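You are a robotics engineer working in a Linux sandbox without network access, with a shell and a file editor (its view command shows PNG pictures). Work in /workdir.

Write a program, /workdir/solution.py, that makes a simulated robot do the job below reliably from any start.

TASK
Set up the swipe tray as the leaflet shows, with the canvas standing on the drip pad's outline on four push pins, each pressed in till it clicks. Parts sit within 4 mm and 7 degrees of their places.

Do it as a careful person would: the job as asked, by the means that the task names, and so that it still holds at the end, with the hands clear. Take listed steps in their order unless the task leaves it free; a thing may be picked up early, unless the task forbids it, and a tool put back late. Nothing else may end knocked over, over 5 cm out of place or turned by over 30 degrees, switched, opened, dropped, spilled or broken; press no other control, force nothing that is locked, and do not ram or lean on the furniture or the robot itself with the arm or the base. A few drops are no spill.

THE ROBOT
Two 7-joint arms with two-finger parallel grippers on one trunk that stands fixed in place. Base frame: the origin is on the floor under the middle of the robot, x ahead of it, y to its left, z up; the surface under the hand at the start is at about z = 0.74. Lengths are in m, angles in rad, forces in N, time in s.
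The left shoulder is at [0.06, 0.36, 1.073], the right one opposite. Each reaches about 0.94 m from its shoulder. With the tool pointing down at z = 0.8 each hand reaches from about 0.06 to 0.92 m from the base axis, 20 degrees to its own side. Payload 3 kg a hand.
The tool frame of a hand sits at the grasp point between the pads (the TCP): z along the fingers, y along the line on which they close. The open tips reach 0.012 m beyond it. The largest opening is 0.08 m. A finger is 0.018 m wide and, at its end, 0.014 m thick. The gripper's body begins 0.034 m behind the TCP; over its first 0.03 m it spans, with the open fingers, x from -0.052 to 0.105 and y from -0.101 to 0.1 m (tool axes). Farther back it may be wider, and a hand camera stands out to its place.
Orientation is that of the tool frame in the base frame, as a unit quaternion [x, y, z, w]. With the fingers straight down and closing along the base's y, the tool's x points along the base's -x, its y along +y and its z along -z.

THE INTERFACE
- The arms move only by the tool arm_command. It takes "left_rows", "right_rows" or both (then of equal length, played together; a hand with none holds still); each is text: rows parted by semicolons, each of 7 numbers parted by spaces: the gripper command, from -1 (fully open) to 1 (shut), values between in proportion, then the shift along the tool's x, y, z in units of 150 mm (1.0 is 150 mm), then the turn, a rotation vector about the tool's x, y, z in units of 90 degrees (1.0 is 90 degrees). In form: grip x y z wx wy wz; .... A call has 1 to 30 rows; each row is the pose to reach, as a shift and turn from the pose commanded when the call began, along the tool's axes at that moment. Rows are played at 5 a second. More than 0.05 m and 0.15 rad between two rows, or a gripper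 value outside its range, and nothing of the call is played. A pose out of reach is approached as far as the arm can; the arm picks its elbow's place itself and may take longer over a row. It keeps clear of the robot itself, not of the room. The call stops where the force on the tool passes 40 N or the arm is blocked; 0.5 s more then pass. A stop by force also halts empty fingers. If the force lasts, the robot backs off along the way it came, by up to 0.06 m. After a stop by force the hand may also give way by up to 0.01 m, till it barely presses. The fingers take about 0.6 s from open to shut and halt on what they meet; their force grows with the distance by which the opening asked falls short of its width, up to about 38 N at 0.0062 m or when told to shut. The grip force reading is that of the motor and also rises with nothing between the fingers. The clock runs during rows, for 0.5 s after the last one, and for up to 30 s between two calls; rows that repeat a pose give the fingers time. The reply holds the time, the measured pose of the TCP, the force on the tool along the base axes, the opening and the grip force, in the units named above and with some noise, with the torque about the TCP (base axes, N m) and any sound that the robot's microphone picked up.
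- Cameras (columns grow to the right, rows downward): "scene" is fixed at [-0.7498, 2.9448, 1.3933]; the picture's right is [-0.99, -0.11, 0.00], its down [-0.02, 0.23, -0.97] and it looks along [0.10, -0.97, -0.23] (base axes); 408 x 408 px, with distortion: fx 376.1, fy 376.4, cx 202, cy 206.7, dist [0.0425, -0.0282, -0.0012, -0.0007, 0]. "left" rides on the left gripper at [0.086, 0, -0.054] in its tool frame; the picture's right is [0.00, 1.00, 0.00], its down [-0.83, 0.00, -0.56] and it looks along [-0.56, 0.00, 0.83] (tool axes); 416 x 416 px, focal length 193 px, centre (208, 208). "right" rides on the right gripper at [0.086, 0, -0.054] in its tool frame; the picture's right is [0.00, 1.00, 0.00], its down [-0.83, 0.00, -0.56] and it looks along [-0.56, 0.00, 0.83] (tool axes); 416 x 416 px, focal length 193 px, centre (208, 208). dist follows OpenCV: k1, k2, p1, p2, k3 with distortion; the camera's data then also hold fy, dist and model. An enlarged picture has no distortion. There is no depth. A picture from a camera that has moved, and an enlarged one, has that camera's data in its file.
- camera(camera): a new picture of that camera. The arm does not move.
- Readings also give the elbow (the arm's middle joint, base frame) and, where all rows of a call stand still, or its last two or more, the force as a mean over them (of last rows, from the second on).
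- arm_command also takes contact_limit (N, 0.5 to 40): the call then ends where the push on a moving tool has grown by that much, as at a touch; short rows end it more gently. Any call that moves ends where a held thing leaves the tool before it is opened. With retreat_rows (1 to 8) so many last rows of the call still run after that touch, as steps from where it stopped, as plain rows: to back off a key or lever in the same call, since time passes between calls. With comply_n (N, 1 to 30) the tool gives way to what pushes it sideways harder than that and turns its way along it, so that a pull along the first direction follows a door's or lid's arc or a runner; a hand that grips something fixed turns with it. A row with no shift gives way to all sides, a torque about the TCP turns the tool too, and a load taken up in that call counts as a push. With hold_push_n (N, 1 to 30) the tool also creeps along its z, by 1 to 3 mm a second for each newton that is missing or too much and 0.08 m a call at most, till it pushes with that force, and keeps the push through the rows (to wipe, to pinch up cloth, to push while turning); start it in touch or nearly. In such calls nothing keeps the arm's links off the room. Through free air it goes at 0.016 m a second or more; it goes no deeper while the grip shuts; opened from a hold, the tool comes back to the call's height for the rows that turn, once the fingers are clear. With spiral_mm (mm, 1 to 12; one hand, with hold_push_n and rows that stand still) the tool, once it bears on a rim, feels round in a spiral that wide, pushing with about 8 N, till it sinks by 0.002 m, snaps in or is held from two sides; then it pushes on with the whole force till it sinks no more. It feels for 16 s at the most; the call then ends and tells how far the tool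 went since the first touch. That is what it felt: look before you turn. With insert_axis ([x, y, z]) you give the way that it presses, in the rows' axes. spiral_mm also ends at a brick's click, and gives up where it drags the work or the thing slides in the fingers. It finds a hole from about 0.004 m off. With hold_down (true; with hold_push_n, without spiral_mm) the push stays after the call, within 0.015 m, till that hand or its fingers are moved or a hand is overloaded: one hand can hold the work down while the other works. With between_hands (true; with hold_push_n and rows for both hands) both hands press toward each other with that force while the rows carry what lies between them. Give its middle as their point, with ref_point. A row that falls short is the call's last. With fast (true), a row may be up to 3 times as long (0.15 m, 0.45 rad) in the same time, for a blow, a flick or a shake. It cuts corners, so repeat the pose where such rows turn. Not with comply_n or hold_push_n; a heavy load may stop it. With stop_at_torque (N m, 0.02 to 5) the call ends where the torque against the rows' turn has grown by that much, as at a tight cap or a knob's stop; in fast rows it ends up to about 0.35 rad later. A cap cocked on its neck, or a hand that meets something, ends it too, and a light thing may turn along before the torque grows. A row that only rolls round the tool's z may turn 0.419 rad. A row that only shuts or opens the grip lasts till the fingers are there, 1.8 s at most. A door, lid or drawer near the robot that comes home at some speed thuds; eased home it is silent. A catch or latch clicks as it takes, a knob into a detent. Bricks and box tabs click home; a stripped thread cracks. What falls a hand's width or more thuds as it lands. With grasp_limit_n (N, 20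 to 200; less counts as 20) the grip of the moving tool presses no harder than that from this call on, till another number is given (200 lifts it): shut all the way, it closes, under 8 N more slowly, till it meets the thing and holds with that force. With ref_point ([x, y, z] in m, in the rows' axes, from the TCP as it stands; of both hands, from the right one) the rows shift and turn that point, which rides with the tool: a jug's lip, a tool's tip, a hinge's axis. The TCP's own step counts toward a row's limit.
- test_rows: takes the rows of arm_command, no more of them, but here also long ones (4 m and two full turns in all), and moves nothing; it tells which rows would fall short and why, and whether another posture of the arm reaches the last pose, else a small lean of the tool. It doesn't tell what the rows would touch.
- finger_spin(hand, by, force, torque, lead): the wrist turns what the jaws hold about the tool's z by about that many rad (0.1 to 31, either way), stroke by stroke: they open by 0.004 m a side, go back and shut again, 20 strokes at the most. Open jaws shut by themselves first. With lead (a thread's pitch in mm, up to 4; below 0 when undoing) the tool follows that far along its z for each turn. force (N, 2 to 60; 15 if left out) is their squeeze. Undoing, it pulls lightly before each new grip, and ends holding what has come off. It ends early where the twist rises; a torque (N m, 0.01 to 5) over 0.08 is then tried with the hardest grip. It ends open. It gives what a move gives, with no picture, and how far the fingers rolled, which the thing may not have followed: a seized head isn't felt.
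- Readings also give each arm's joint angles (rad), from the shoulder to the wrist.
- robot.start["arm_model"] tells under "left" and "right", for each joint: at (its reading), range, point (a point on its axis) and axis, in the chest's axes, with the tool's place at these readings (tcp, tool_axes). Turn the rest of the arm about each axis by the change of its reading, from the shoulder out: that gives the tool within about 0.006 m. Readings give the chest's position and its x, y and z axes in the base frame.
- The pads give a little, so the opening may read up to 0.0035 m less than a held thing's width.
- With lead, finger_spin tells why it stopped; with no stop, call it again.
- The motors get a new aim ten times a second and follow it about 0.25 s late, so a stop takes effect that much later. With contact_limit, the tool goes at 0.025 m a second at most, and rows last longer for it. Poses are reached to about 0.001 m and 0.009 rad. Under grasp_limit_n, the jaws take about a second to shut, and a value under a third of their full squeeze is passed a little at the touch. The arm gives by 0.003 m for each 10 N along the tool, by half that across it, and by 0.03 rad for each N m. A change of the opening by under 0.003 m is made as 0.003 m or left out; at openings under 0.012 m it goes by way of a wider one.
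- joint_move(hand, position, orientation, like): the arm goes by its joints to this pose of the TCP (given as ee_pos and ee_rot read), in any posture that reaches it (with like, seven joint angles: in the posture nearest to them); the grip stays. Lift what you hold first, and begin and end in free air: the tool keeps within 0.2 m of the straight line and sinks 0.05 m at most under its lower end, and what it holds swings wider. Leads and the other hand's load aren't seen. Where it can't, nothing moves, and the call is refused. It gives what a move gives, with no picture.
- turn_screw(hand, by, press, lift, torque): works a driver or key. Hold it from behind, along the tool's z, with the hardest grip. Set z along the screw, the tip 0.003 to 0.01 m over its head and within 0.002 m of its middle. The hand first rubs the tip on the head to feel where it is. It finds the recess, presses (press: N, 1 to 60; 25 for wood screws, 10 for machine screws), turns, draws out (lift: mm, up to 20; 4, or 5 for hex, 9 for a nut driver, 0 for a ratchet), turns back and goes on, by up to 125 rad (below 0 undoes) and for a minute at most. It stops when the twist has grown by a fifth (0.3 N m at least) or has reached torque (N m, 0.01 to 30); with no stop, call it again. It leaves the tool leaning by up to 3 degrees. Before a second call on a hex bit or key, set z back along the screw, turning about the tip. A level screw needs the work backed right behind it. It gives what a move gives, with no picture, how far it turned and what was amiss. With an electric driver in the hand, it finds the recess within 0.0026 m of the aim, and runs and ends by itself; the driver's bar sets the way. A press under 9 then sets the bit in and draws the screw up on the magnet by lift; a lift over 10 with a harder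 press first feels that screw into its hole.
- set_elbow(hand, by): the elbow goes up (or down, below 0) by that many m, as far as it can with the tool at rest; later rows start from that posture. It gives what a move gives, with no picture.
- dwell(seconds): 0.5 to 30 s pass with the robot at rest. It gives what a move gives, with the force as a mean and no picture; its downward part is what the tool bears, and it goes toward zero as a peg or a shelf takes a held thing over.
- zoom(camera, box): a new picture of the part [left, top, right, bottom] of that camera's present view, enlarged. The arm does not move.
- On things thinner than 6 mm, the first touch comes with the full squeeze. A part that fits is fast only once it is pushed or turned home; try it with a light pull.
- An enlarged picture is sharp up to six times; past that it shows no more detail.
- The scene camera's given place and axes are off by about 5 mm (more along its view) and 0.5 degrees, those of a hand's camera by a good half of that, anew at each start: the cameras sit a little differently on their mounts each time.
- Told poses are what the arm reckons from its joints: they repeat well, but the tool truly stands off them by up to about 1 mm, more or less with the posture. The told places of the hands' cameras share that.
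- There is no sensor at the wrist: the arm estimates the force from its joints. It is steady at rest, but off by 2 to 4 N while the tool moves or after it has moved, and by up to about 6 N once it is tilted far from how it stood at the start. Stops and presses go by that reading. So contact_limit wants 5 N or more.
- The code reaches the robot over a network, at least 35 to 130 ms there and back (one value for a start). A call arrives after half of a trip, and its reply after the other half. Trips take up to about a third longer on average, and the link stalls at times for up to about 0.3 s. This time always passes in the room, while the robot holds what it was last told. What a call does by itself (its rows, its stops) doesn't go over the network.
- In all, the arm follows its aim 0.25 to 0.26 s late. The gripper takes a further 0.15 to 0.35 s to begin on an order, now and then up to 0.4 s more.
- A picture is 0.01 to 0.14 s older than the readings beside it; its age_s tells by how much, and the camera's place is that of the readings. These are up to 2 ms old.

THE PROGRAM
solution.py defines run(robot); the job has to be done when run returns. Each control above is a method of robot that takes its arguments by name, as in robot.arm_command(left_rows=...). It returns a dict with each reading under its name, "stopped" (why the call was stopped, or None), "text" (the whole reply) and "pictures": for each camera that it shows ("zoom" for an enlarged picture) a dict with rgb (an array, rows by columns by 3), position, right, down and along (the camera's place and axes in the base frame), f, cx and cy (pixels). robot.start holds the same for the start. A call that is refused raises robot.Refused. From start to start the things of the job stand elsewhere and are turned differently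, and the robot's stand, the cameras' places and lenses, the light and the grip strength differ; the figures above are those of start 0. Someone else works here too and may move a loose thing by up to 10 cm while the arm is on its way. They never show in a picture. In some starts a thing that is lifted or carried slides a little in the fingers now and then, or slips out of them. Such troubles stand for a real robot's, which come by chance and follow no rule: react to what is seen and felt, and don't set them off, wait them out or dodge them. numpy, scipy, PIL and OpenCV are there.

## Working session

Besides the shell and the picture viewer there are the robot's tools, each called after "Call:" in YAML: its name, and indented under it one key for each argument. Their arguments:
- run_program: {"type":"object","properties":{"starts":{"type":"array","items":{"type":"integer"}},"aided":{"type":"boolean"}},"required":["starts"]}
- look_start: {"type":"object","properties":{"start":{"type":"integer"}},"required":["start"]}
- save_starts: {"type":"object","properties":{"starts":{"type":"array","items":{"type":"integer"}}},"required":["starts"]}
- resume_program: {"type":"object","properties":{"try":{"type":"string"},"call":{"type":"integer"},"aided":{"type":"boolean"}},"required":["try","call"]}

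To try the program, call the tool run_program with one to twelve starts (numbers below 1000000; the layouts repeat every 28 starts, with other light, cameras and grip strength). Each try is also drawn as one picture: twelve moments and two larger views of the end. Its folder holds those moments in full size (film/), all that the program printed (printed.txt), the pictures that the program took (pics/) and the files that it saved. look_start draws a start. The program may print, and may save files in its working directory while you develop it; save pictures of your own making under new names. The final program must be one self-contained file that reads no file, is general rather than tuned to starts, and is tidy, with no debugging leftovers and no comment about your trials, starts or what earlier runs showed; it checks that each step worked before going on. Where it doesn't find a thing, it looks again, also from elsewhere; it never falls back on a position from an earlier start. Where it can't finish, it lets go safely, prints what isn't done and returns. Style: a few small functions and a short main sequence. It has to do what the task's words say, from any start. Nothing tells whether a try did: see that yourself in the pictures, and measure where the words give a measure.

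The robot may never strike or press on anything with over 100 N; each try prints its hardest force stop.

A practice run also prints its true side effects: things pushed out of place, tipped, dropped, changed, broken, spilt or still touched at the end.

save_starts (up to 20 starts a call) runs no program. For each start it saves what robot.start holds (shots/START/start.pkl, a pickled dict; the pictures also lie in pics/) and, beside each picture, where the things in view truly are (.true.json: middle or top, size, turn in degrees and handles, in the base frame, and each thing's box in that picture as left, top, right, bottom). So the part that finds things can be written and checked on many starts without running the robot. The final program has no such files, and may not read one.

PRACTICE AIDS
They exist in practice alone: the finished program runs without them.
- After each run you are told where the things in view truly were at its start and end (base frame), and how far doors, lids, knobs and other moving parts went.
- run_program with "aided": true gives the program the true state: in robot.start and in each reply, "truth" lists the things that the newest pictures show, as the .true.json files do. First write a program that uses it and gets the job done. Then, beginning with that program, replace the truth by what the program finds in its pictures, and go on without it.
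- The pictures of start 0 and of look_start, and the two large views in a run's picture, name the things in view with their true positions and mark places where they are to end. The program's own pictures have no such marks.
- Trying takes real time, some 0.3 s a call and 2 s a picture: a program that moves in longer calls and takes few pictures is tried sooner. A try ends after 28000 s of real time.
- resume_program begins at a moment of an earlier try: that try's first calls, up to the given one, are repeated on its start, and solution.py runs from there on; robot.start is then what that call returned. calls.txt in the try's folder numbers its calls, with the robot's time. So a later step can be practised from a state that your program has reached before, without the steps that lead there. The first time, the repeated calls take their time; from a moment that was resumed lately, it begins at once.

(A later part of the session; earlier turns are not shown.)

```bash
cd /workdir && cat dev/p7_handle.py
```

```text
# ---------------------------------------------------------------- looking closely

def squared(frame, across):
    """A round part's frame, spun so that its y axis lies as near as it can to across."""
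    axis = frame[:3, 2]
    x = unit(np.cross(across if abs(axis @ across) < 0.9 else np.roll(across, 1), axis))
    return pose(frame[:3, 3], np.column_stack([x, np.cross(axis, x), axis]))


def close_views(scene, arms, point, radius, lean=28):
    """Two enlarged pictures of a place from different sides."""
    ground = scene.ground()
    options = grid(radius + np.array([0.14, 0.22]), range(-150, 181, 30), lean + np.array([-13, 0, 12]))
    for arm in arms:
        goals = np.array([arm.aimed(point, *option) for option in options])
        eyes = (goals @ arm.camera)[:, :3, 3]
        free = ground.clears(carried(goals, np.concatenate(hand_points(0.08))), 16, 0.02)
        hidden = ~ground.clears(np.linspace(point, eyes, 40, axis=1)[:, 8:], 2, 0)
        postures, costs = arm.postures(goals, ground)
        costs = np.where(free, costs + 8 * options[:, 0] + np.abs(options[:, 2] - lean) / 40 + 20 * hidden, np.inf)
        costs += np.random.default_rng(len(scene.empty)).random(len(costs)) * min(0.3 * len(scene.empty), 1.5)
        sights = unit(eyes - point)
        pairs = costs[:, None] + costs + 40 * np.maximum(sights @ sights.T - 0.75, 0)
        if np.isfinite(pairs.min()):
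            views = []
            for k in np.unravel_index(pairs.argmin(), pairs.shape):
                arm.travel(goals[k], postures[k], scene.use(arm))
                views.append(arm.zoom(point, radius))
            return views
    raise Trouble("there is no place to look from")


def wrong_side(frame, views):
    """Whether wood shows on the upper side of a canvas at this frame though that is its face, or the reverse."""
    bars = apply(frame, rectangle((-86.5, 86.5), (-61, 61), 8.5 * np.sign(frame[2, 2]))[0])
    return (np.nanmedian([wooden(view.colours(bars)) for view in views]) > 0.6) != (frame[2, 2] > 0)


def either_side(thing, views):
    """The frames at which to look for a part; the pinned canvas may also lie the other side up."""
    if thing.name != "canvas" or len(thing.model.tilts) == 1:
        return [thing.frame]
    sides = thing.frame, thing.frame @ pose(mm(0, 0, 23), turn(X, 180))
    return sorted(sides, key=lambda side: (wrong_side(side, views), -side[2, 2]))


def mistaken(scene, thing, frame, views):
    """Whether a fit is sunk into other things, or is a canvas's wrong side, another pot, or a pin in the canvas."""
    shell = apply(frame, thing.model.shell)
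    floor = views[0].screen.height(shell)
    if thing.name == "canvas":
        return wrong_side(frame, views) or shell[:, 2].min() < floor.min() - 0.006
    if thing.name in POTS:
        colours = min((view.colours(apply(frame, cube(4, 2) + 0.015 * Z)) for view in views), key=np.nanmean)
        tints = {name: np.nanmean(pot.tint(colours)) for name, pot in POTS.items()}
        return max(tints.values()) > 2 * tints[thing.name] + 0.1 or np.mean(shell[:, 2] < floor - 0.008) > 0.2
    return thing.name == "pin" and near(frame, scene.feet())


def flat_guesses(thing):
    """Frames from which to look for a part that rests on a flat."""
    if thing.model.radius < 0.04:
        return [pose(thing.place, attitude[:3, :3]) for attitude in (thing.frame, np.eye(4), *thing.model.attitudes)]
    return turned(thing.frame, grid((0, 180), (0, -3, 3, -6, 6, -9, 9, -12, 12)).sum(1))


def leaning_guesses(model, frame, views, step):
    """The likeliest frames for a part that leans, a few steps (mm) from a frame."""
    spins = grid(range(-4, 5), range(-4, 5), range(-2, 3)) * 0.002 * step / model.radius
    frames = [nudged(frame, np.r_[0, 0, 0, spin]) for spin in spins]
    return search(model, frames, cube(step, 3), views, 0.00085 * step)[:20]


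def pins_shown(scene, frame, views):
    """How much green shows where a canvas at this frame would have its pins."""
    return np.nansum([green(view.colours(apply(frame, mm(*hole, 28) + cube(3, 1))))
                      for hole in scene.pinned for view in views])


def measure(scene, thing, views):
    """Find a part in the views, on a seat that is near its supposed place or else round there; tells whether it was."""
    model = thing.model
    homes = [scene.board.frame @ home for home in (*model.perches, *model.seats)]
    fits = [fit(model, home, views, COARSE[2:] + FINE, STIFF) for home in homes if near(home, [thing.place])]
    frame, agreement = best_of([(thing.frame, 0), *fits])
    if agreement < 0.45:
        frame, agreement = best_of([(frame, agreement), locate(model, flat_guesses(thing), cube(3, 5, 2), views)])
        if agreement < 0.52 or thing.name == "canvas" and angle(frame[:3, 2], Z) % 177 > 3:
            for step in (6, 2.5):
                guesses = leaning_guesses(model, thing.frame if step > 3 else frame, views, step)
                frame, agreement = best_of([(frame, agreement), locate(model, guesses, cube(step / 2, 5, 2), views)])
        if model in (CARD, STYLUS):
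            rivals = [locate(model, [frame @ pose(axes=turn(X, by))], cube(3, 3), views) for by in (90, 180, 270)]
            frame, agreement = best_of([(frame, agreement), *rivals])
    note('inspect', thing.name, frame, agreement, frame[:3, 3] - thing.place, [round(float(a), 2) for f, a in fits], views=views, model=model, truth=(thing.name, frame, thing.frame))
    if agreement < 0.45 or mistaken(scene, thing, frame, views):
        return False
    if model.round:
        frame = squared(frame, unit(np.cross(Z, frame[:3, 2])) if angle(frame[:3, 2], Z) % 175 > 5 else Y)
    elif thing.name == "canvas":
        frame = max(frame, frame @ pose(axes=turn(Z, 180)), key=lambda either: pins_shown(scene, either, views))
    thing.frame = frame
    return True


def inspect(scene, thing):
    """Measure a part, and the pins close to it, from near by."""
    radius, scene.focus = thing.model.radius, thing
    views = close_views(scene, scene.arms_for(thing), thing.place, radius + 0.035)
    for view in views:
        view.screen = scene.floor([other for other in scene.set if other is not thing])
    for thing.frame in either_side(thing, views):
        if measure(scene, thing, views):
            break
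    else:
        scene.empty.append(thing.place)
        raise Trouble(f"the {thing.name} is not where it was")
    for other in scene.named("pin"):
        shown = not np.isnan([view.colours(other.place + cube(12, 1)) for view in views]).any()
        if shown and other is not thing and not scene.holder(other):
            measure(scene, other, views)
    return views


def confirm(model, frame, view, least=0.33):
    """Make sure by one picture that something has not been moved; gives the shift by which it shows off."""
    found, agreement = refit(model, frame, view, (3, 2, 1.5) + FINE)
    note('confirm', found, agreement, found[:3, 3] - frame[:3, 3], views=[view], model=model)
    if agreement < least or np.linalg.norm(found[:3, 3] - frame[:3, 3]) > 0.004:
        raise Trouble("something has been moved")
    return found[:3, 3] - frame[:3, 3]


def weigh_up(arm, views):
    """Check how the part lies in the fingers, in these views and the hand's own; tells whether it has slid."""
    thing, model, old = arm.held, arm.held.model, arm.held.frame
    views = [arm.zoom(thing.place, model.radius + 0.012), *views]
    frame, agreement = fit(model, old, views, FINE if len(views) == 1 else COARSE[2:] + FINE, STIFF)
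    if agreement < 0.5:
        frame, agreement = best_of([(frame, agreement), fit(model, old, views, COARSE + FINE, STIFF / 8)])
    first = agreement
    if agreement < 0.5 and (len(views) > 1 or model.radius < 0.04):
        pivot = arm.tool[:3, 3]
        swung = [pose(pivot, turn(axis, by)) @ pose(-pivot) @ old
                 for axis in arm.tool[:3, 1:3].T for by in (0, -4, 4, *range(-40, 41, 8))]
        frame, agreement = best_of([(frame, agreement + 0.12), locate(model, swung, cube(3, 3), views, STIFF / 8)])
    note('in hand', thing.name, inverse(arm.tool) @ frame, first, agreement, apply(inverse(arm.tool), frame[:3, 3]) - arm.hold[:3, 3], angle(old[:3, 2], frame[:3, 2]), arm.width, views=views, model=model, frame=frame, truth=(thing.name, frame, old))
    if agreement < 0.4:
        return False
    if model.round:
        old, frame = (squared(either, arm.tool[:3, 1]) for either in (old, frame))
    arm.take(thing, frame if apart(old, frame, 0.002, 0.12 / model.radius) else midway(old, frame))
    return apart(old, thing.frame, 0.005, 5)


# ---------------------------------------------------------------- picking and placing

HOVER = 0.055 * Z


def set_down(scene, arm, goal):
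    """Lower the held part to its goal; where it meets a rim, try a little to each side."""
    tool = goal @ inverse(arm.hold)
    for aside in mm((0, 0, 0), (2.5, 0, 0), (-2.5, 0, 0), (0, 2.5, 0), (0, -2.5, 0)):
        arm.move(shifted(tool, aside + (arm.tool[2, 3] - tool[2, 3]) * Z))
        arm.move(shifted(tool, aside), contact_limit=7)
        note('down', aside, arm.tool[:3, 3] - tool[:3, 3], arm.force / 1000)
        if arm.tool[2, 3] < tool[2, 3] + 0.0045:
            return
        arm.move(shifted(arm.tool, 0.006 * Z))
    raise Trouble(f"the {arm.held.name} has met something on its way down")


def lay_down(scene, arm, goal):
    """Lower the held part until it is at its goal or touches something."""
    arm.move(goal @ inverse(arm.hold), contact_limit=7)


class Seat:
    """Where a part may be put: its frames on a base, how far the hand may lean there, and how it goes in."""

    def __init__(self, base, model, frames, lean=70, put=set_down):
        self.base, self.lean, self.put = base, lean, put
        self.frames = (np.reshape(frames, (-1, 1, 4, 4)) @ model.spins).reshape(-1, 4, 4)

    @property
    def goals(self):
        return self.base.frame @ self.frames

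    def bears(self, thing, metres=0.0055, degrees=6):
        """Whether the part sits here."""
        off = inverse(thing.frame) @ self.goals
        cosines = off[:, 2, 2] if thing.model.round else np.trace(off[:, :3, :3], axis1=1, axis2=2) / 2 - 0.5
        near = (np.linalg.norm(off[:, :2, 3], axis=1) < metres) & (np.abs(off[:, 2, 3]) < 0.003)
        return np.any(near & (cosines > np.cos(np.radians(degrees))))


def leaning(tools):
    """How far each tool pose leans from straight down (degrees), and what that costs."""
    leans, rolls = np.degrees(np.arccos(np.clip(-tools[..., 2, 2], -1, 1))), np.abs(tools[..., 2, 1])
    return leans, np.where(rolls < 0.3, (leans / 40) ** 2 + 3 * rolls, np.inf)


def appraise(arm, ground, tools, widths, lean=70, efforts=0):
    """For tool poses round a part: the cost (endless where it won't do), the posture and the fingers' margin."""
    leans, costs = leaning(tools)
    costs = np.where(leans < lean, costs + efforts, np.inf)
    room, postures = np.zeros(len(tools), int), np.zeros((len(tools), 7))
    possible = np.isfinite(costs)
    room[possible] = ground.room(tools[possible], np.broadcast_to(widths, len(tools))[possible])
    costs = np.where(room > 0, costs + 3 / np.maximum(room, 1), np.inf)
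    order = np.argsort(costs)[:np.isfinite(costs).sum()]
    total = np.full(len(tools), np.inf)
    for first in range(0, len(order), 100):
        batch = order[first:first + 100]
        if first and total.min() < costs[batch[0]] + 0.5:
            break
        postures[batch], strain = arm.postures(tools[batch], ground)
        total[batch] = costs[batch] + strain
    return total, postures, room


def plan(scene, arm, thing, seat, allowed):
    """The cheapest allowed grasp that also lets the part be put on the seat: cost, pose, posture, width, margin."""
    model, goals, ground, others = thing.model, seat.goals, scene.ground(), scene.around(thing)
    leans, ahead = leaning(goals[::len(goals) // 300 * 2 + 1, None] @ model.grasps[allowed])
    ahead = np.where(leans < seat.lean, ahead, np.inf).min(0)
    which = np.tile(np.flatnonzero(allowed), len(model.spins))
    ahead = np.tile(ahead, len(model.spins))
    tools = (thing.frame @ model.spins[:, None] @ model.grasps[allowed]).reshape(-1, 4, 4)
    efforts = model.efforts[which] + ahead
    for tool in scene.spurned:
        efforts = efforts + 3 * (np.abs(tools - tool) * [1, 1, 1, 40] < 0.25).all((1, 2))
    best = (np.inf,)
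    for _ in range(12):
        costs, postures, room = appraise(arm, ground, tools, model.widths[which], efforts=efforts)
        for k in np.argsort(costs)[:6]:
            if costs[k] + 0.5 >= best[0]:
                return best
            grasp, width = model.grasps[which[k]], model.widths[which[k]]
            cost = costs[k] - ahead[k] + appraise(arm, others, goals @ grasp, width, seat.lean)[0].min()
            best = min(best, (cost, tools[k], postures[k], width, room[k]), key=lambda option: option[0])
            efforts[which == which[k]] = np.inf
    return best


def pick(scene, arm, thing, tool, posture, width, room):
    model = thing.model
    scene.spurned.append(tool)
    scene.touched = True
    arm.travel(shifted(tool, max(HOVER[2], model.radius) * Z), posture, scene.use(arm))
    arm.grip(opening_for(width, room))
    confirm(model, thing.frame, arm.zoom(thing.place, model.radius + 0.01))
    arm.reach(tool, max(0.003, model.radius / 15), contact_limit=10)
    arm.grip(0, grasp_limit_n=model.squeeze)
    note('gripped', arm.side, thing.name, arm.tool, inverse(arm.tool) @ thing.frame, width, arm.width, room)
    if not max(0.002, width - 0.014) < arm.width < width + 0.004:
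        raise Trouble(f"the fingers missed the {thing.name}")
    arm.take(thing, thing.frame)
    if model.round and thing.tilt < 10:
        work_loose(arm, scene.around(thing))


def work_loose(arm, ground):
    """Lift an upright part a little; as long as it sticks, twist it to and fro, as far as there is room."""
    slack = min(arm.force[2], 2)
    for _ in range(10):
        arm.play([shifted(arm.tool, 0.004 * Z)] * 2)
        note('lifted', arm.force / 1000, slack)
        if arm.force[2] > slack - 7:
            return
        for degrees in (30, 20, 10):
            tools = np.array([arm.held.frame @ pose(axes=turn(Z, by)) @ inverse(arm.hold)
                              for by in degrees * np.sin(np.linspace(0, 2 * np.pi, 25))])
            if ground.room(tools, np.full(len(tools), arm.width)).all():
                arm.play(tools)
                break
    arm.held = None
    raise Trouble("a part is stuck")


def freest_way(thing, ground):
    """The level shift that takes a part to the most open ground without running it into anything."""
    shifts = ring(1, 0, 16)[0][:, None] * mm(*range(0, 81, 5))[:, None]
    points = apply(thing.frame, thing.model.shell) + shifts[:, :, None]
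    disc = np.concatenate([ring(radius, 0, 24)[0] for radius in (0.02, 0.05, 0.08, 0.11)])
    heights = ground.height(thing.place + disc + shifts[:, :, None], 8)
    overlap = np.maximum(ground.height(points) - points[..., 2], 0).mean(-1)
    costs = np.minimum(heights - ground.table, 0.06).mean(-1) + ground.height(points, 16).std(-1)
    costs += 20 * np.maximum.accumulate(overlap, 1) + np.maximum(ground.edge + 0.05 - points[..., 0].min(-1), 0)
    costs += 0.02 * np.linalg.norm(shifts, axis=-1)
    return shifts[:, 3:].reshape(-1, 3)[costs[:, 3:].argmin()]


def drag(scene, thing):
    """Press the shut fingers on a part that cannot be gripped where it lies, and draw it to a better place."""
    others, ground = scene.around(thing), scene.ground()
    way, spots = freest_way(thing, others), thing.place + cube(4 + 20 * thing.model.radius, 14, 0)
    spots[:, 2] = ground.height(spots, 4)
    spots = spots[spots[:, 2] > others.height(spots, 4)]
    tools = np.array([turned(pose(spot + 0.012 * Z, DOWN), range(0, 360, 30)) for spot in spots]).reshape(-1, 4, 4)
    spots = tools[:, :3, 3]
    efforts = 60 * np.linalg.norm((spots - thing.place)[:, :2], axis=1) + 300 * (ground.height(spots, 8) - spots[:, 2] + 0.012)
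    efforts += 10 * (others.room(pose(way / 2) @ tools, np.zeros(len(tools))) == 0)
    for arm in scene.arms_for(thing):
        costs, postures, _ = appraise(arm, others, tools, 0, efforts=efforts)
        if np.isfinite(costs).any():
            tool, scene.touched = tools[costs.argmin()], True
            arm.travel(shifted(tool, HOVER), postures[costs.argmin()], scene.use(arm))
            arm.grip(0, grasp_limit_n=200)
            arm.move(shifted(tool, -0.004 * Z), contact_limit=5)
            note('drag', thing.name, thing.frame, tool, way, arm.tool, arm.force / 1000)
            arm.move(shifted(arm.tool, way), step=0.003, hold_push_n=6)
            note('dragged', arm.tool, arm.force / 1000)
            thing.frame = shifted(thing.frame, arm.tool[:3, 3] - tool[:3, 3])
            arm.reach(shifted(arm.tool, HOVER))
            return arm.grip(0.08)
    raise Trouble(f"the {thing.name} cannot be got at")


def deliver(scene, arm, seat):
    """Carry the held part to a seat, put it in and let go."""
    thing, doubted = arm.held, False
    for _ in range(5):
        ground = scene.use(arm)
        tools = seat.goals @ inverse(arm.hold)
        costs, postures, room = appraise(arm, ground, tools, arm.width + 0.002, seat.lean)
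        best = costs.argmin()
        if not np.isfinite(costs[best]):
            raise Trouble(f"the {thing.name} cannot be put down as it is held")
        arm.carry(tools[best], postures[best], ground)
        views = oversee(scene, arm)
        if views is None and not doubted:
            follow_board(scene)
            doubted = True
        elif not weigh_up(arm, views or []):
            goal = squared(seat.goals[best], thing.frame[:3, 1]) if thing.model.round else seat.goals[best]
            arm.reach(arm.hovering(goal @ inverse(arm.hold), ground))
            note('over', goal, arm.tool, room[best])
            seat.put(scene, arm, goal)
            arm.held, scene.focus, scene.spurned = None, thing, scene.spurned[:-1]
            arm.grip(opening_for(arm.width + 0.002, room[best]))
            return arm.reach(shifted(arm.tool, HOVER))
    raise Trouble(f"the {thing.name} does not keep still")


def rests(scene, thing, tilt, seat=None):
    """Free places for a part at a tilt, away from the table's edge; given a seat, those best for lifting it on."""
    model, ground = thing.model, scene.around(thing)
    spots = [*[(x, y, BOARD_TOP) for x in (-55, 0, 55, 110) for y in (-355, -300, -245, 245, 300, 355)],
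             *[(x, y, 0) for x in (-40, 40) for y in (-60, 0, 60)]]
    disc = np.concatenate([ring(part * (model.radius + 0.012), 0.002, 40)[0] for part in (0, 0.3, 0.6, 1)])
    spots = [spot for spot in spots if ground.clears(scene.at(*spot) + disc, 8, 0)]
    spots = sorted(spots, key=lambda spot: np.linalg.norm(scene.at(*spot) - thing.place) + 0.1 * (spot[0] < -50))
    frames = np.array([shifted(frame, mm(*spot)) for spot in spots[:5 if tilt else None]
                       for frame in model.resting(tilt, 30)]).reshape(-1, 4, 4)
    if seat and len(frames):
        grasps, width = model.pitched(50 if abs(tilt - 90) < 40 else 0)

        def cost(arm, goals):
            return appraise(arm, ground, (goals[:, None] @ grasps).reshape(-1, 4, 4), width)[0].min()

        arm = min(scene.arms_for(thing), key=lambda arm: cost(arm, seat.goals))
        costs = np.array([cost(arm, scene.board.frame @ frame @ model.spins) for frame in frames])
        frames = frames[costs < costs.min() + 0.7]
    return Seat(scene.board, model, frames, put=lay_down)


def routes(scene, thing, seat=None):
    """The seat, then the rests by way of which a part can get there, each with the grasps that it allows."""
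    model = thing.model
    if seat:
        yield seat, model.firm
    if thing.name != "canvas":
        if len(model.tilts) > 1:
            yield rests(scene, thing, model.tilts[0], seat), model.firm
        else:
            yield Seat(scene.board, model, turned(model.perches[0], (0, 180))), model.firm
        lying = min(model.tilts, key=lambda tilt: abs(tilt - 90))
        for tilt, onward in ((lying, seat), (lying, None), (lying + 20, None), (lying - 20, None)):
            yield rests(scene, thing, tilt, onward), np.full(len(model.firm), True)
        for tilt in (angle(scene.holder(thing).hold[:3, 2], -Z), 0) if scene.holder(thing) else ():
            yield rests(scene, thing, tilt), None


def lay_off(scene, arm, seat=None):
    """Put the held part on the seat, or else on the best rest that its hold allows."""
    ground = scene.ground()
    for goal, _ in routes(scene, arm.held, seat):
        if np.isfinite(appraise(arm, ground, goal.goals @ inverse(arm.hold), arm.width + 0.002, goal.lean)[0]).any():
            return deliver(scene, arm, goal)
    raise Trouble(f"the {arm.held.name} cannot be put down as it is held")


def advance(scene, thing, seat, toll):
    """Move a part once: to its seat, or else to a rest on the way. Each detour costs the toll."""
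    if not scene.holder(thing):
        best = (np.inf,)
        for rank, (goal, allowed) in enumerate(routes(scene, thing, seat)):
            for extra, arm in enumerate(scene.arms_for(thing)):
                if len(goal.frames) and rank * toll + extra + 3 < best[0]:
                    cost, *grasp = plan(scene, arm, thing, goal, allowed)
                    note('plan', thing.name, rank, arm.side, cost)
                    best = min(best, (cost + rank * toll + extra, arm, grasp, rank), key=lambda option: option[0])
            if best[0] < (rank + 1) * toll + 3:
                break
        if not np.isfinite(best[0]):
            scene.awkward.append(thing.place)
            if len(scene.awkward) < 16 and all(near(other.frame, scene.awkward) for other in scene.named(thing.name)):
                return drag(scene, thing)
            raise Trouble(f"the {thing.name} cannot be gripped where it lies")
        pick(scene, best[1], thing, *best[2])
    lay_off(scene, scene.holder(thing), seat)


def install(scene, thing, seat, **tolerance):
    """Move a part until it is seen to sit on its seat."""
    for moves in range(1, 7):
        if not scene.holder(thing):
            inspect(scene, thing)
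            if seat.bears(thing, **tolerance):
                return
        advance(scene, thing, seat, 4 * moves)
        if thing not in scene.loose + scene.set:
            return
    raise Trouble(f"the {thing.name} does not come to sit")
```

```bash
cd /workdir && cat dev/p8_steps.py dev/p9_main.py dev/dbg.py dev/x_once.py dev/x_drop.py dev/b.sh dev/rs.sh dev/st.py dev/vw.py dev/ed.py
```

```text
# ---------------------------------------------------------------- the pins

def lay_canvas(scene):
    """Have the canvas lie face down on the pad, which bears all its corners."""
    canvas = scene.find("canvas")
    seat = Seat(scene.board, canvas.model, turned(pose(mm(0, 0, 8.5)), (-90, 90)), lean=15)
    install(scene, canvas, seat, metres=0.012, degrees=8)
    return canvas


def push_till_click(arm, bottom):
    """Feel down toward a pose, push on until a click is heard or the force is high, then take the load off."""
    arm.clicked = False
    arm.move(bottom, step=0.002, contact_limit=12)
    note('feel', arm.tool[:3, 3] - bottom[:3, 3], arm.force / 1000)
    for _ in range(14):
        if arm.clicked or abs(arm.force[2]) > 32 or arm.move(shifted(arm.tool, -0.0015 * Z)):
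            break
        note('   push', arm.tool[2, 3], arm.force / 1000)
    for _ in range(3):
        if abs(arm.force[2]) > 5:
            arm.move(shifted(arm.tool, abs(arm.force[2]) * 0.00027 * Z))
    note('   eased', arm.tool[2, 3] - bottom[2, 3], arm.force / 1000, arm.clicked)
    return arm.clicked


def press_in(scene, arm, goal):
    """Press the held pin into its hole, trying round about if it does not sink; then it belongs to the canvas."""
    canvas = scene.focus = scene.find("canvas")
    mouth = goal @ pose(mm(0, 0, -11.5))
    arm.reach(shifted(goal @ inverse(arm.hold), 0.035 * Z))
    view = arm.zoom(mouth[:3, 3], 0.03)
    view.hide(apply(arm.held.frame, PIN.hull))
    home = shifted(goal @ inverse(arm.hold), confirm(HOLE, mouth, view, 0.6))
    for aside in (np.zeros(3), *ring(0.0017, 0, 6)[0]):
        arm.move(shifted(home, aside + 0.014 * Z))
        if push_till_click(arm, shifted(home, aside)) or arm.tool[2, 3] < home[2, 3] + 0.005:
            break
        arm.move(shifted(arm.tool, 0.005 * Z))
    else:
        raise Trouble("the pin does not find its hole")
    hole = min(HOLES, key=lambda hole: np.linalg.norm(apply(canvas.frame, mm(*hole, 20)) - goal[:3, 3]))
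    if not arm.clicked:
        scene.unclicked.append(hole)
    scene.loose.remove(arm.held)
    scene.pinned = tuple(sorted((*scene.pinned, hole)))
    canvas.model = canvas_model(scene.pinned)


def press_home(scene, canvas, hole):
    """Press once more, with the shut fingers, on a pin that has not clicked."""
    arm, top = scene.left, apply(canvas.frame, mm(*hole, 31.5 + 11))
    arm.go(turned(pose(top + 0.02 * Z, DOWN), range(0, 360, 30)), scene.use(arm))
    arm.grip(0, grasp_limit_n=200)
    if push_till_click(arm, shifted(arm.tool, -0.02 * Z)) or arm.tool[2, 3] < top[2] + 0.001:
        scene.unclicked.remove(hole)
    arm.reach(shifted(arm.tool, 0.05 * Z))


def pin_canvas(scene, count):
    """Press pins into the canvas until that many of them have clicked."""
    for _ in range(4):
        if len(scene.pinned) >= count and not scene.unclicked:
            return
        canvas = lay_canvas(scene)
        if scene.unclicked:
            press_home(scene, canvas, scene.unclicked[0])
        else:
            seats = [pose(mm(*hole, 20)) for hole in HOLES if hole not in scene.pinned]
            pin = min(scene.named("pin") or [scene.find("pin")], key=lambda pin: (near(pin.frame, scene.awkward), pin.tilt))
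            install(scene, pin, Seat(canvas, PIN, seats, lean=13, put=press_in))
    raise Trouble("a pin does not click")


# ---------------------------------------------------------------- turning the canvas over
# All these frames and moves are in the board's frame.

CANVAS_PLACES = turned(pose(mm(0, 0, 31.5), DOWN), (-90, 90))
THICKNESS_GRIP = pose(mm(35.5, -95.5, 31.5), np.column_stack([-X, Z, Y]))
TO_HANDOVER = pose(mm(0, 0, 220), turn(Y, 145)) @ pose(mm(0, 0, -31.5))


def tipped(degrees):
    """The move that tips the standing canvas up about the far rim of its +y pins."""
    pivot = mm(0, 97.5, 1.15)
    return pose(pivot * [1, 1, 0], turn(X, -degrees)) @ pose(-pivot)


def spatula_path():
    """Poses that lower the tipped canvas on the lower finger of the open hand and draw that out from under it."""
    path = []
    for degrees, pitch, along in np.linspace((15.8, 25, -3.5), (-0.5, 45, 6), 24):
        edge = apply(tipped(degrees), mm(35.5, -101.5, 23))
        axes = turn(X, -pitch) @ THICKNESS_GRIP[:3, :3]
        path.append(pose(edge - axes @ mm(0, -40, along), axes))
    return np.array(path + [shifted(path[-1], mm(0, -8 * k, 6 * k)) for k in (0.5, 1, 2, 3)])


def nearest(frames, frame):
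    return min(frames, key=lambda other: angle(other[:3, 0], frame[:3, 0]))


def hand_over(scene, canvas):
    """The left hand lifts the canvas, and the right one takes it across its thickness."""
    left, right, board = scene.left, scene.right, scene.board.frame
    seat = Seat(scene.board, canvas.model, nearest(TO_HANDOVER @ CANVAS_PLACES, inverse(board) @ canvas.frame))
    far_bar = apply(inverse(board) @ canvas.frame, canvas.model.grasps[:, :3, 3])[:, 1] > 0.06
    cost, *grasp = plan(scene, left, canvas, seat, far_bar)
    if not np.isfinite(cost):
        raise Trouble("the canvas cannot be handed over")
    pick(scene, left, canvas, *grasp)
    goal = seat.goals[0]
    left.go([goal @ inverse(left.hold)], scene.ground())
    weigh_up(left, oversee(scene, left) or [])
    take = canvas.frame @ inverse(goal) @ board @ TO_HANDOVER @ THICKNESS_GRIP
    right.grip(0.08)
    right.go([take @ pose(mm(0, 0, -80))], scene.floor(scene.loose + scene.set))
    right.reach(take, contact_limit=10)
    right.grip(0, grasp_limit_n=200)
    note('taken', right.width, left.force / 1000, right.force / 1000, right.posture / 1000)
    if not 0.012 < right.width < 0.02:
        right.grip(0.08)
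        right.move(right.tool @ pose(mm(0, 0, -80)))
        raise Trouble("the right hand missed the canvas")
    right.take(canvas, canvas.frame)
    left.held = None
    left.grip(0.045)
    left.reach(left.tool @ pose(mm(0, 0, -40)), metres=0.015)
    left.move(shifted(left.tool, mm(0, 40, 50)))


def stand_up(scene, canvas):
    """Roll the canvas face up in the right hand and let it down onto its pins."""
    right = scene.right
    for doubted in (False, True):
        right.go([scene.board.frame @ pose(mm(0, 0, 160)) @ THICKNESS_GRIP], scene.use(right))
        views = oversee(scene, right)
        if views or doubted:
            break
        follow_board(scene)
    weigh_up(right, views or [])
    board = scene.board.frame
    place = nearest(CANVAS_PLACES, inverse(board) @ canvas.frame)
    start = tipped(25) @ place @ inverse(right.hold)
    start[0, 3] = max(start[0, 3], THICKNESS_GRIP[0, 3])
    start, path = board @ start, board @ pose((start - THICKNESS_GRIP)[0, 3] * X) @ spatula_path()
    right.reach(shifted(start, 0.04 * Z))
    note('tipped', start, inverse(board @ tipped(25) @ THICKNESS_GRIP) @ start)
    right.move(start, step=0.004)
    note('feet', right.force / 1000)
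    right.held, canvas.frame = None, board @ place
    right.play([right.tool] * 12, np.linspace(0.019, 0.08, 12).tolist())
    for part in (path[:12], path[12:24], path[24:]):
        stopped = right.play(part)
        note('spatula', stopped, right.force / 1000, right.tool[:3, 3] - part[-1][:3, 3])
    right.reach(shifted(right.tool, 0.1 * Z))


def nudge(scene, canvas, goal):
    """Push the side of the standing canvas that sticks out most back to its line, with both open fingers."""
    sides = [goal @ pose(mm(0, 0, -5.5), turn(Z, yaw)) @ pose(mm(half, 0, 0))
             for yaw, half in ((0, 101.5), (90, 76), (180, 101.5), (270, 76))]
    outs = [apply(inverse(side) @ canvas.frame @ inverse(goal) @ side, mm((0, -50, 0), (0, 50, 0)))[:, 0].max()
            for side in sides]
    side, out = sides[np.argmax(outs)], max(outs)
    across = apply(inverse(side), canvas.place)[1]
    tools = np.array([side @ pose((out + 0.019, across, 0), turn(Z, yaw)) for yaw in (0, 180)])
    ground, scene.touched = scene.ground(), True
    for arm in scene.arms:
        costs, postures, _ = appraise(arm, ground, tools, 0.08)
        if np.isfinite(costs.min()):
            tool, way = tools[costs.argmin()], -side[:3, 0]
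            arm.travel(shifted(tool, 0.05 * Z), postures[costs.argmin()], scene.use(arm))
            arm.grip(0.08)
            arm.reach(tool, contact_limit=10)
            arm.move(shifted(tool, (out + 0.01) * way), step=0.003, contact_limit=10)
            arm.move(shifted(arm.tool, -0.006 * way))
            canvas.frame = shifted(canvas.frame, 0.7 * out * way)
            return arm.reach(shifted(arm.tool, 0.05 * Z))
    raise Trouble("the canvas cannot be pushed to its place")


def stand_canvas(scene):
    """Have the canvas stand face up on the pad's outline."""
    canvas, right = scene.find("canvas"), scene.right
    if canvas.tilt < 90 and not (right.held and abs(right.hold[1, 2]) > 0.9):
        hand_over(scene, lay_canvas(scene))
    if right.held:
        stand_up(scene, canvas)
    for pushes in range(10):
        views = [scene.mask(view) for view in inspect(scene, canvas)]
        frame, agreement = fit(BOARD, scene.board.frame, views, (3, 2, 1.5), LEVEL)
        note('outline', frame, agreement, frame[:3, 3] - scene.board.place, views=views, model=BOARD)
        if agreement < 0.45 or canvas.tilt < 90:
            raise Trouble("the canvas and its outline are not seen as they should be")
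        seat = Seat(Thing("pad", PAD, frame), canvas.model, CANVAS_PLACES)
        if seat.bears(canvas, 0.003 if canvas in scene.set else 0.0018 + 0.00015 * pushes, 2):
            return scene.finish(canvas)
        nudge(scene, canvas, nearest(seat.goals, canvas.frame))
    raise Trouble("the canvas does not come to its place")


# ---------------------------------------------------------------- the whole job

def put_in(scene, name):
    """Have a pot, the card or the stylus sit in its place on the tray."""
    thing = scene.find(name)
    install(scene, thing, Seat(scene.board, thing.model, thing.model.seats, lean=95), degrees=8)
    scene.finish(thing)


def get_ready(scene):
    scene.board.frame = spot_board(scene)
    find_leaflets(scene)
    scene.board.frame = midway(*[calibrate(scene, arm) for arm in scene.arms])
    find_leaflets(scene)
    survey(scene)


def regroup(scene, thorough):
    """After a mishap: lift the hands, look anew for the parts in question or else for all, and free the hands."""
    for arm in scene.arms:
        with contextlib.suppress(Trouble):
            arm.read(arm.robot.dwell(seconds=0.5))
        if not arm.held and arm.opening < 0.002:
            arm.grip(min(arm.width + 0.012, 0.08))
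        if arm.tool[2, 3] < scene.at(0, 0, 130)[2]:
            arm.move(shifted(arm.tool, HOVER))
    scene.clutter = 0.13
    follow_board(scene)
    for thing in [scene.focus, scene.left.dropped, scene.right.dropped, *scene.loose * thorough]:
        scene.lose(thing)
    survey(scene)
    for arm in scene.arms:
        if arm.held and arm.held.name != "canvas":
            lay_off(scene, arm)


def withdraw(scene):
    """Set down whatever is still held, and take both hands away."""
    for arm in scene.arms:
        with contextlib.suppress(Trouble, arm.robot.Refused):
            if arm.held:
                arm.move(shifted(arm.tool, (scene.board.place - arm.tool[:3, 3]) * Z), contact_limit=7)
                arm.held = None
                arm.grip(min(arm.width + 0.015, 0.08))
                arm.move(shifted(arm.tool, HOVER))
        with contextlib.suppress(Trouble, arm.robot.Refused):
            scene.park(arm)


def persist(scene, step, *arguments):
    """Do a step, starting afresh after each mishap; tells whether it was done."""
    for attempt in range(10):
        try:
            if attempt and step is not get_ready:
                regroup(scene, thorough=attempt % 3 == 0)
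            step(scene, *arguments)
            return True
        except (Trouble, scene.left.robot.Refused) as trouble:
            print(f"Trying again: {trouble}.")
    return False


STEPS = {"finding the parts": (get_ready,),
         **{f"pressing in pin {count}": (pin_canvas, count) for count in range(1, len(HOLES) + 1)},
         "standing the canvas on its outline": (stand_canvas,),
         "checking the board's place": (follow_board,),
         **{f"setting the {name}": (put_in, name) for name in TRAY_PARTS}}


def work(scene):
    """Do the steps in their order, then go over them again until all is found in place; gives those not done."""
    names = list(STEPS)
    for _ in range(4):
        scene.touched = False
        for number, name in enumerate(names):
            if not persist(scene, *STEPS[name]):
                return names[number:]
        if not scene.touched:
            return []
        names = list(STEPS)[1:]
    return ["the last check"]


def run(robot):
    robot = Counted(robot)
    scene = Scene(robot)
    undone = work(scene)
    withdraw(scene)
    print(f"Not done: {', '.join(undone)}." if undone else "The swipe tray is set up.")


# ---- debugging aids
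import pickle, time
np.set_printoptions(precision=4, suppress=True, linewidth=200)
LOG = open('log.txt', 'w')
STORE = []
CALLS = [0]
TRUE = []
def against(name, *frames):
    if not TRUE or not TRUE[0]: return ''
    key = name.replace(' pot', ' paint pot'); c = [t for t in TRUE[0] if key in t['name'] and 'holder' not in t['name']]
    if not c: return 'unseen'
    mid = lambda f: apply(f, [0, 0, -0.005 * (name == 'pin')])
    TRUE[1:] = [frames]
    t = min(c, key=lambda t: np.linalg.norm(np.array(t['centre']) - mid(frames[0])))
    return 'ERR ' + ' '.join(str(np.round((mid(f) - t['centre']) * 1000, 1).tolist()) for f in frames) + ' tilt %s/' % t.get('tilt') + '/'.join('%.1f' % angle(f[:3, 2], Z) for f in frames)
def note(*args, views=(), model=None, frame=None, truth=None):
    if truth: args = (*args, against(*truth))
    out = []
    for a in args:
        if isinstance(a, np.ndarray) and a.shape == (4, 4):
            if frame is None: frame = a
            out.append('[%.1f %.1f %.1f | tilt %.1f dir %.1f yaw %.1f]' % (*(a[:3, 3] * 1000), angle(a[:3, 2], Z), np.degrees(np.arctan2(a[1, 2], a[0, 2])), heading(a)))
        elif isinstance(a, np.ndarray): out.append(str(np.round(a * 1000, 1).tolist()))
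        elif isinstance(a, float): out.append('%.4g' % a)
        else: out.append(str(a))
    tag = ''
    if views:
        tag = '#%d' % len(STORE)
        name = [k for k, v in {**globals(), **POTS}.items() if v is model and v is not None] or ([tuple(tuple(np.round(s.at[:2] * 1000, 1).tolist()) for s in model.solids[1:])] if model else [])
        STORE.append(dict(truth=TRUE[:1], frames=truth[1:] if truth else None, args=out, frame=frame, model=name[0] if name else None, views=[dict(vars(v), rgb=np.clip(v.rgb, 0, 255).astype(np.uint8), blurred={}, screen=None) for v in views]))
        pickle.dump(STORE[-1], open('v%03d.pkl' % (len(STORE) - 1), 'wb')); STORE[-1] = None
    print('c%d' % CALLS[0], *out, tag, file=LOG, flush=True)
class Counted:
    def __init__(self, robot): self.robot = robot; self.start = robot.start; self.Refused = robot.Refused; self.TRUTH = [robot.start.get('truth')]
    def __getattr__(self, name):
        def call(**k):
            CALLS[0] += 1
            try: r = getattr(self.robot, name)(**k)
            except self.Refused as e:
                note('   REFUSED', name, str(e)[:200]); raise
            if r.get('truth') and r.get('pictures'): TRUE[:] = [r['truth']]
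            extra = [l for l in r['text'].split('\n') if l and l != 'taken' and 'cx and cy' not in l and not l.startswith(('head pan', 'stops so', 'left', 'right', 'chest', 'time', 'pictures'))]
            if extra: note('   ', name, [e[:70] for e in extra])
            return r
        return call

def save_state(scene):
    things = scene.loose + scene.set
    state = dict(board=scene.board.frame, leaflets=[t.frame for t in scene.leaflets], loose=[(t.name, t.frame) for t in scene.loose], set=[(t.name, t.frame) for t in scene.set],
                 plain={k: getattr(scene, k) for k in ('pinned', 'unclicked', 'empty', 'spurned', 'awkward', 'lost_at', 'clutter', 'touched')},
                 arms=[dict({k: v for k, v in vars(a).items() if k not in ('robot', 'chain', 'held', 'dropped')}, dropped=None, chain=vars(a.chain), held=things.index(a.held) if a.held in things else None) for a in scene.arms])
    pickle.dump(state, open('s%04d.pkl' % CALLS[0], 'wb'))
def load_state(robot, state):
    scene = Scene.__new__(Scene); vars(scene).update(state['plain']); scene.focus = None; vars(scene).setdefault('awkward', []); vars(scene).setdefault('lost_at', {})
    model = lambda n: {**POTS, 'card': CARD, 'stylus': STYLUS, 'pin': PIN}.get(n) or canvas_model(scene.pinned)
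    scene.board = Thing('board', BOARD, state['board']); scene.leaflets = [Thing('leaflet', LEAFLET, f) for f in state['leaflets']]
    scene.loose, scene.set = [[Thing(n, model(n), f) for n, f in state[k]] for k in ('loose', 'set')]
    arms = []
    for d in state['arms']:
        a = Arm.__new__(Arm); vars(a).update(d); a.robot = robot; a.chain = Chain.__new__(Chain); vars(a.chain).update(d['chain'])
        a.held = None if d['held'] is None else (scene.loose + scene.set)[d['held']]; arms.append(a)
    scene.arms = scene.left, scene.right = arms
    return scene

def persist(scene, step, *arguments):
    for attempt in range(TRIES):
        try:
            if attempt and step is not get_ready:
                regroup(scene, thorough=attempt % 3 == 0)
            note('STEP', step.__name__, *arguments, attempt, time.process_time())
            save_state(scene)
            step(scene, *arguments)
            return True
        except (Trouble, scene.left.robot.Refused) as trouble:
            import traceback
            note('TROUBLE', trouble, ' < '.join('%s:%d' % (f.name, f.lineno) for f in traceback.extract_tb(trouble.__traceback__)[::-1]))
    return False
TRIES = 8


# ---- fault injection for testing recovery: let go on the way
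DROP = np.random.default_rng()
_play, _swing = Arm.play, Arm.swing
def let_fall(self):
    note('INJECTED DROP', self.held.name, self.held.frame)
    thing, self.held = self.held, None
    self.grip(min(self.width + 0.03, 0.08))
    self.dropped = thing
    raise Trouble('injected drop')
def play(self, poses, openings=None, **options):
    import sys
    kind = self.held and self.held.name.split()[-1]
    if self.held and sys._getframe(1).f_code.co_name == 'carry' and DROP.random() < DROP_RATE.get(kind, 0):
        DROP_RATE[kind] *= DECAY
        _play(self, poses[:DROP.integers(1, len(poses) + 1)])
        let_fall(self)
    return _play(self, poses, openings, **options)
def swing(self, goal, posture, halvings=2):
    if self.held and self.held.name == 'canvas' and DROP.random() < DROP_RATE.get(self.side, 0):
        DROP_RATE[self.side] = 0
        part = self.posture + DROP.uniform(0.1, 1) * (posture - self.posture)
        _swing(self, self.chain.forward(part[None])[0][0], part)
        let_fall(self)
    return _swing(self, goal, posture, halvings)
Arm.play, Arm.swing = play, swing
DECAY = 0.25
DROP_RATE = dict(pin=0, pot=0.6, card=1, stylus=1, canvas=0, left=0, right=0)
#!/bin/sh
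cd /workdir; cat dev/p[0-9]*.py dev/dbg.py "$@" > solution.py; python3 -m py_compile solution.py
#!/bin/sh
# rs.sh RUN CALL 'python statements using scene' : build a solution that resumes from a saved state
cd /workdir; python3 - "$@" <<'P'
import sys,glob,base64
run,call,code=sys.argv[1:4]
b=base64.b64encode(open(glob.glob(f'runs/{run}*')[0]+'/s%04d.pkl'%int(call),'rb').read())
open('/tmp/x_resume.py','w').write(f'''
def run(robot):
    import base64
    robot = Counted(robot); CALLS[0] = {call}
    scene = load_state(robot, pickle.loads(base64.b64decode({b!r})))
'''+''.join('    '+l+'\n' for l in code.split('\n')))
P
dev/b.sh dev/x_once.py /tmp/x_resume.py
"""saved states offline"""
from dev.vw import *
import dev.vw as W
_src=open('/workdir/dev/dbg.py').read(); exec(_src[_src.index('def load_state'):],vars(W))
def state(run,call=None,step=None):
    d=glob.glob(f'/workdir/runs/{run}*')[0]
    if step: call=[int(l.split()[0][1:]) for l in open(d+'/log.txt') if 'STEP '+step in l][0]
    return W.load_state(None,pickle.load(open(d+'/s%04d.pkl'%call,'rb')))
def why(ground,tools,widths):
    fingers,body=hand_points(0); sides=np.sign(fingers[:,1:2])/2
    leans,c=leaning(tools); ok=np.isfinite(c)&(leans<70); tools,widths=tools[ok],widths[ok]
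    spread=opening_for(widths,2)[:,None]*tools[:,:3,1]
    f=ground.clears(carried(tools,fingers)+sides*spread[:,None],2,0.0015); b=ground.clears(carried(tools,body),4,0.004)
    return len(tools),int(f.sum()),int(b.sum()),int((f&b).sum())
import sys,glob,json,pickle,os,time
for _f in sorted(glob.glob('/workdir/dev/p[0-9]*.py')): exec(compile(open(_f).read(),_f,'exec'))
np.set_printoptions(precision=4,suppress=True,linewidth=200)
def mk(d):
    v=View.__new__(View); v.trust=10; v.screen=None; v.__dict__.update(d); v.rgb=v.rgb.astype(np.float32); v.blurred={}; v.free=d.get('free',np.ones(v.rgb.shape[:2],np.uint8)); return v
def load(path,mount=np.eye(4)):
    c=json.load(open(path[:-4]+'.json')); c['rgb']=cv2.imread(path)[:,:,::-1].copy(); return View(c,mount)
def rect(v,O,ex,ey,xr,yr,res,grid=0.01):
    xs=np.arange(xr[0],xr[1],res); ys=np.arange(yr[0],yr[1],res)
    P=np.array(O)+xs[None,:,None]*np.array(ex)+ys[:,None,None]*np.array(ey)
    uv=v.pixels(P).astype(np.float32)
    im=cv2.remap(np.ascontiguousarray(v.rgb[:,:,::-1]).astype(np.uint8),uv[...,0],uv[...,1],cv2.INTER_CUBIC)
    if grid:
        o=im.copy()
        for k in range(int(np.ceil(xr[0]/grid)),int(np.floor(xr[1]/grid))+1):
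            x=int(round((k*grid-xr[0])/res)); cv2.line(o,(x,0),(x,len(ys)),(0,0,255) if k%5==0 else (255,255,0),1); cv2.putText(im,'%g'%round(k*grid*1000),(x+1,10),0,0.3,(255,0,255))
        for k in range(int(np.ceil(yr[0]/grid)),int(np.floor(yr[1]/grid))+1):
            y=int(round((k*grid-yr[0])/res)); cv2.line(o,(0,y),(len(xs),y),(0,0,255) if k%5==0 else (255,255,0),1); cv2.putText(im,'%g'%round(k*grid*1000),(0,y-1),0,0.3,(255,0,255))
        im=cv2.addWeighted(im,0.8,o,0.2,0)
    return im
def bgr(v): return np.ascontiguousarray(v.rgb[:,:,::-1]).astype(np.uint8)
def dots(im,uv,col=(0,0,255),k=1):
    for u,v in np.asarray(uv).reshape(-1,2):
        u,v=int(round((u+.5)*k-.5)),int(round((v+.5)*k-.5))
        if 0<=u<im.shape[1] and 0<=v<im.shape[0]: im[v,u]=col
    return im
def sheet(ims,n=4,path='/tmp/a.png',size=None,flip=False):
    ims=[i[::-1,::-1] if flip else i for i in ims]
    if size: ims=[cv2.resize(i,(size,size),interpolation=cv2.INTER_AREA) for i in ims]
    h=max(i.shape[0] for i in ims); w=max(i.shape[1] for i in ims)
    ims=[np.pad(i,((0,h-i.shape[0]),(0,w-i.shape[1]),(0,0))) for i in ims]
    while len(ims)%n: ims.append(ims[0]*0)
    cv2.imwrite(path,np.vstack([np.hstack(ims[i:i+n]) for i in range(0,len(ims),n)]))

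def draw(v,model,frame,im=None,col=(0,0,255),k=1):
    im=cv2.resize(bgr(v),None,fx=k,fy=k) if im is None else im
    for i,(p,n,c,w) in enumerate(model.edges(frame,v,True)): dots(im,v.pixels(p),col if i==0 else (255,0,255),k)
    return im
def big(v,m,f,k=2,half=None,fine=True):
    im=cv2.resize(bgr(v),None,fx=k,fy=k,interpolation=cv2.INTER_CUBIC)
    for i,(pp,n,cu,w) in enumerate(m.edges(f,v,fine)):
        for u in np.clip((v.pixels(pp)+.5)*k-.5,-9999,9999): cv2.circle(im,tuple(np.round(u).astype(int).tolist()),1,(0,0,255) if i==0 else (255,0,255),-1 if k>2 else 1)
    if half:
        c=np.clip((v.pixels(f[:3,3])*k).astype(int),half,int(416*k)-half); im=im[c[1]-half:c[1]+half,c[0]-half:c[0]+half]
    return im
def note(*a,**k): pass
def stored(run,k):
    d=pickle.load(open(glob.glob(f'/workdir/runs/{run}*')[0]+'/v%03d.pkl'%k,'rb')); d['views']=[mk(v) for v in d['views']]; m=d['model']; d['model']=canvas_model(m) if isinstance(m,tuple) else canvas_model(tuple(HOLES)) if m is None and 'canvas' in d['args'] else {**globals(),**POTS}.get(m) if m and m[0]!='_' else None; return d
def show(run,ks,n=5,size=380):
    ims=[]
    for k in ks:
        d=stored(run,k)
        for v in d['views']:
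            im=(big(v,d['model'],d['frame'],2) if d['model'] else cv2.resize(bgr(v),None,fx=2,fy=2))
            im=im[::-1,::-1].copy(); cv2.putText(im,'%d %s'%(k,d['args'][0]),(8,40),0,1.3,(0,255,255),3); ims.append(im)
    sheet(ims,n,size=size)
def sub(path, a, b, new):
    path='/workdir/dev/'+path; s=open(path).read(); i=s.index(a); j=s.index(b,i) if b else len(s); open(path,'w').write(s[:i]+new+s[j:])
def rep(path, a, new):
    path='/workdir/dev/'+path; s=open(path).read(); assert a in s, a; open(path,'w').write(s.replace(a,new))
```

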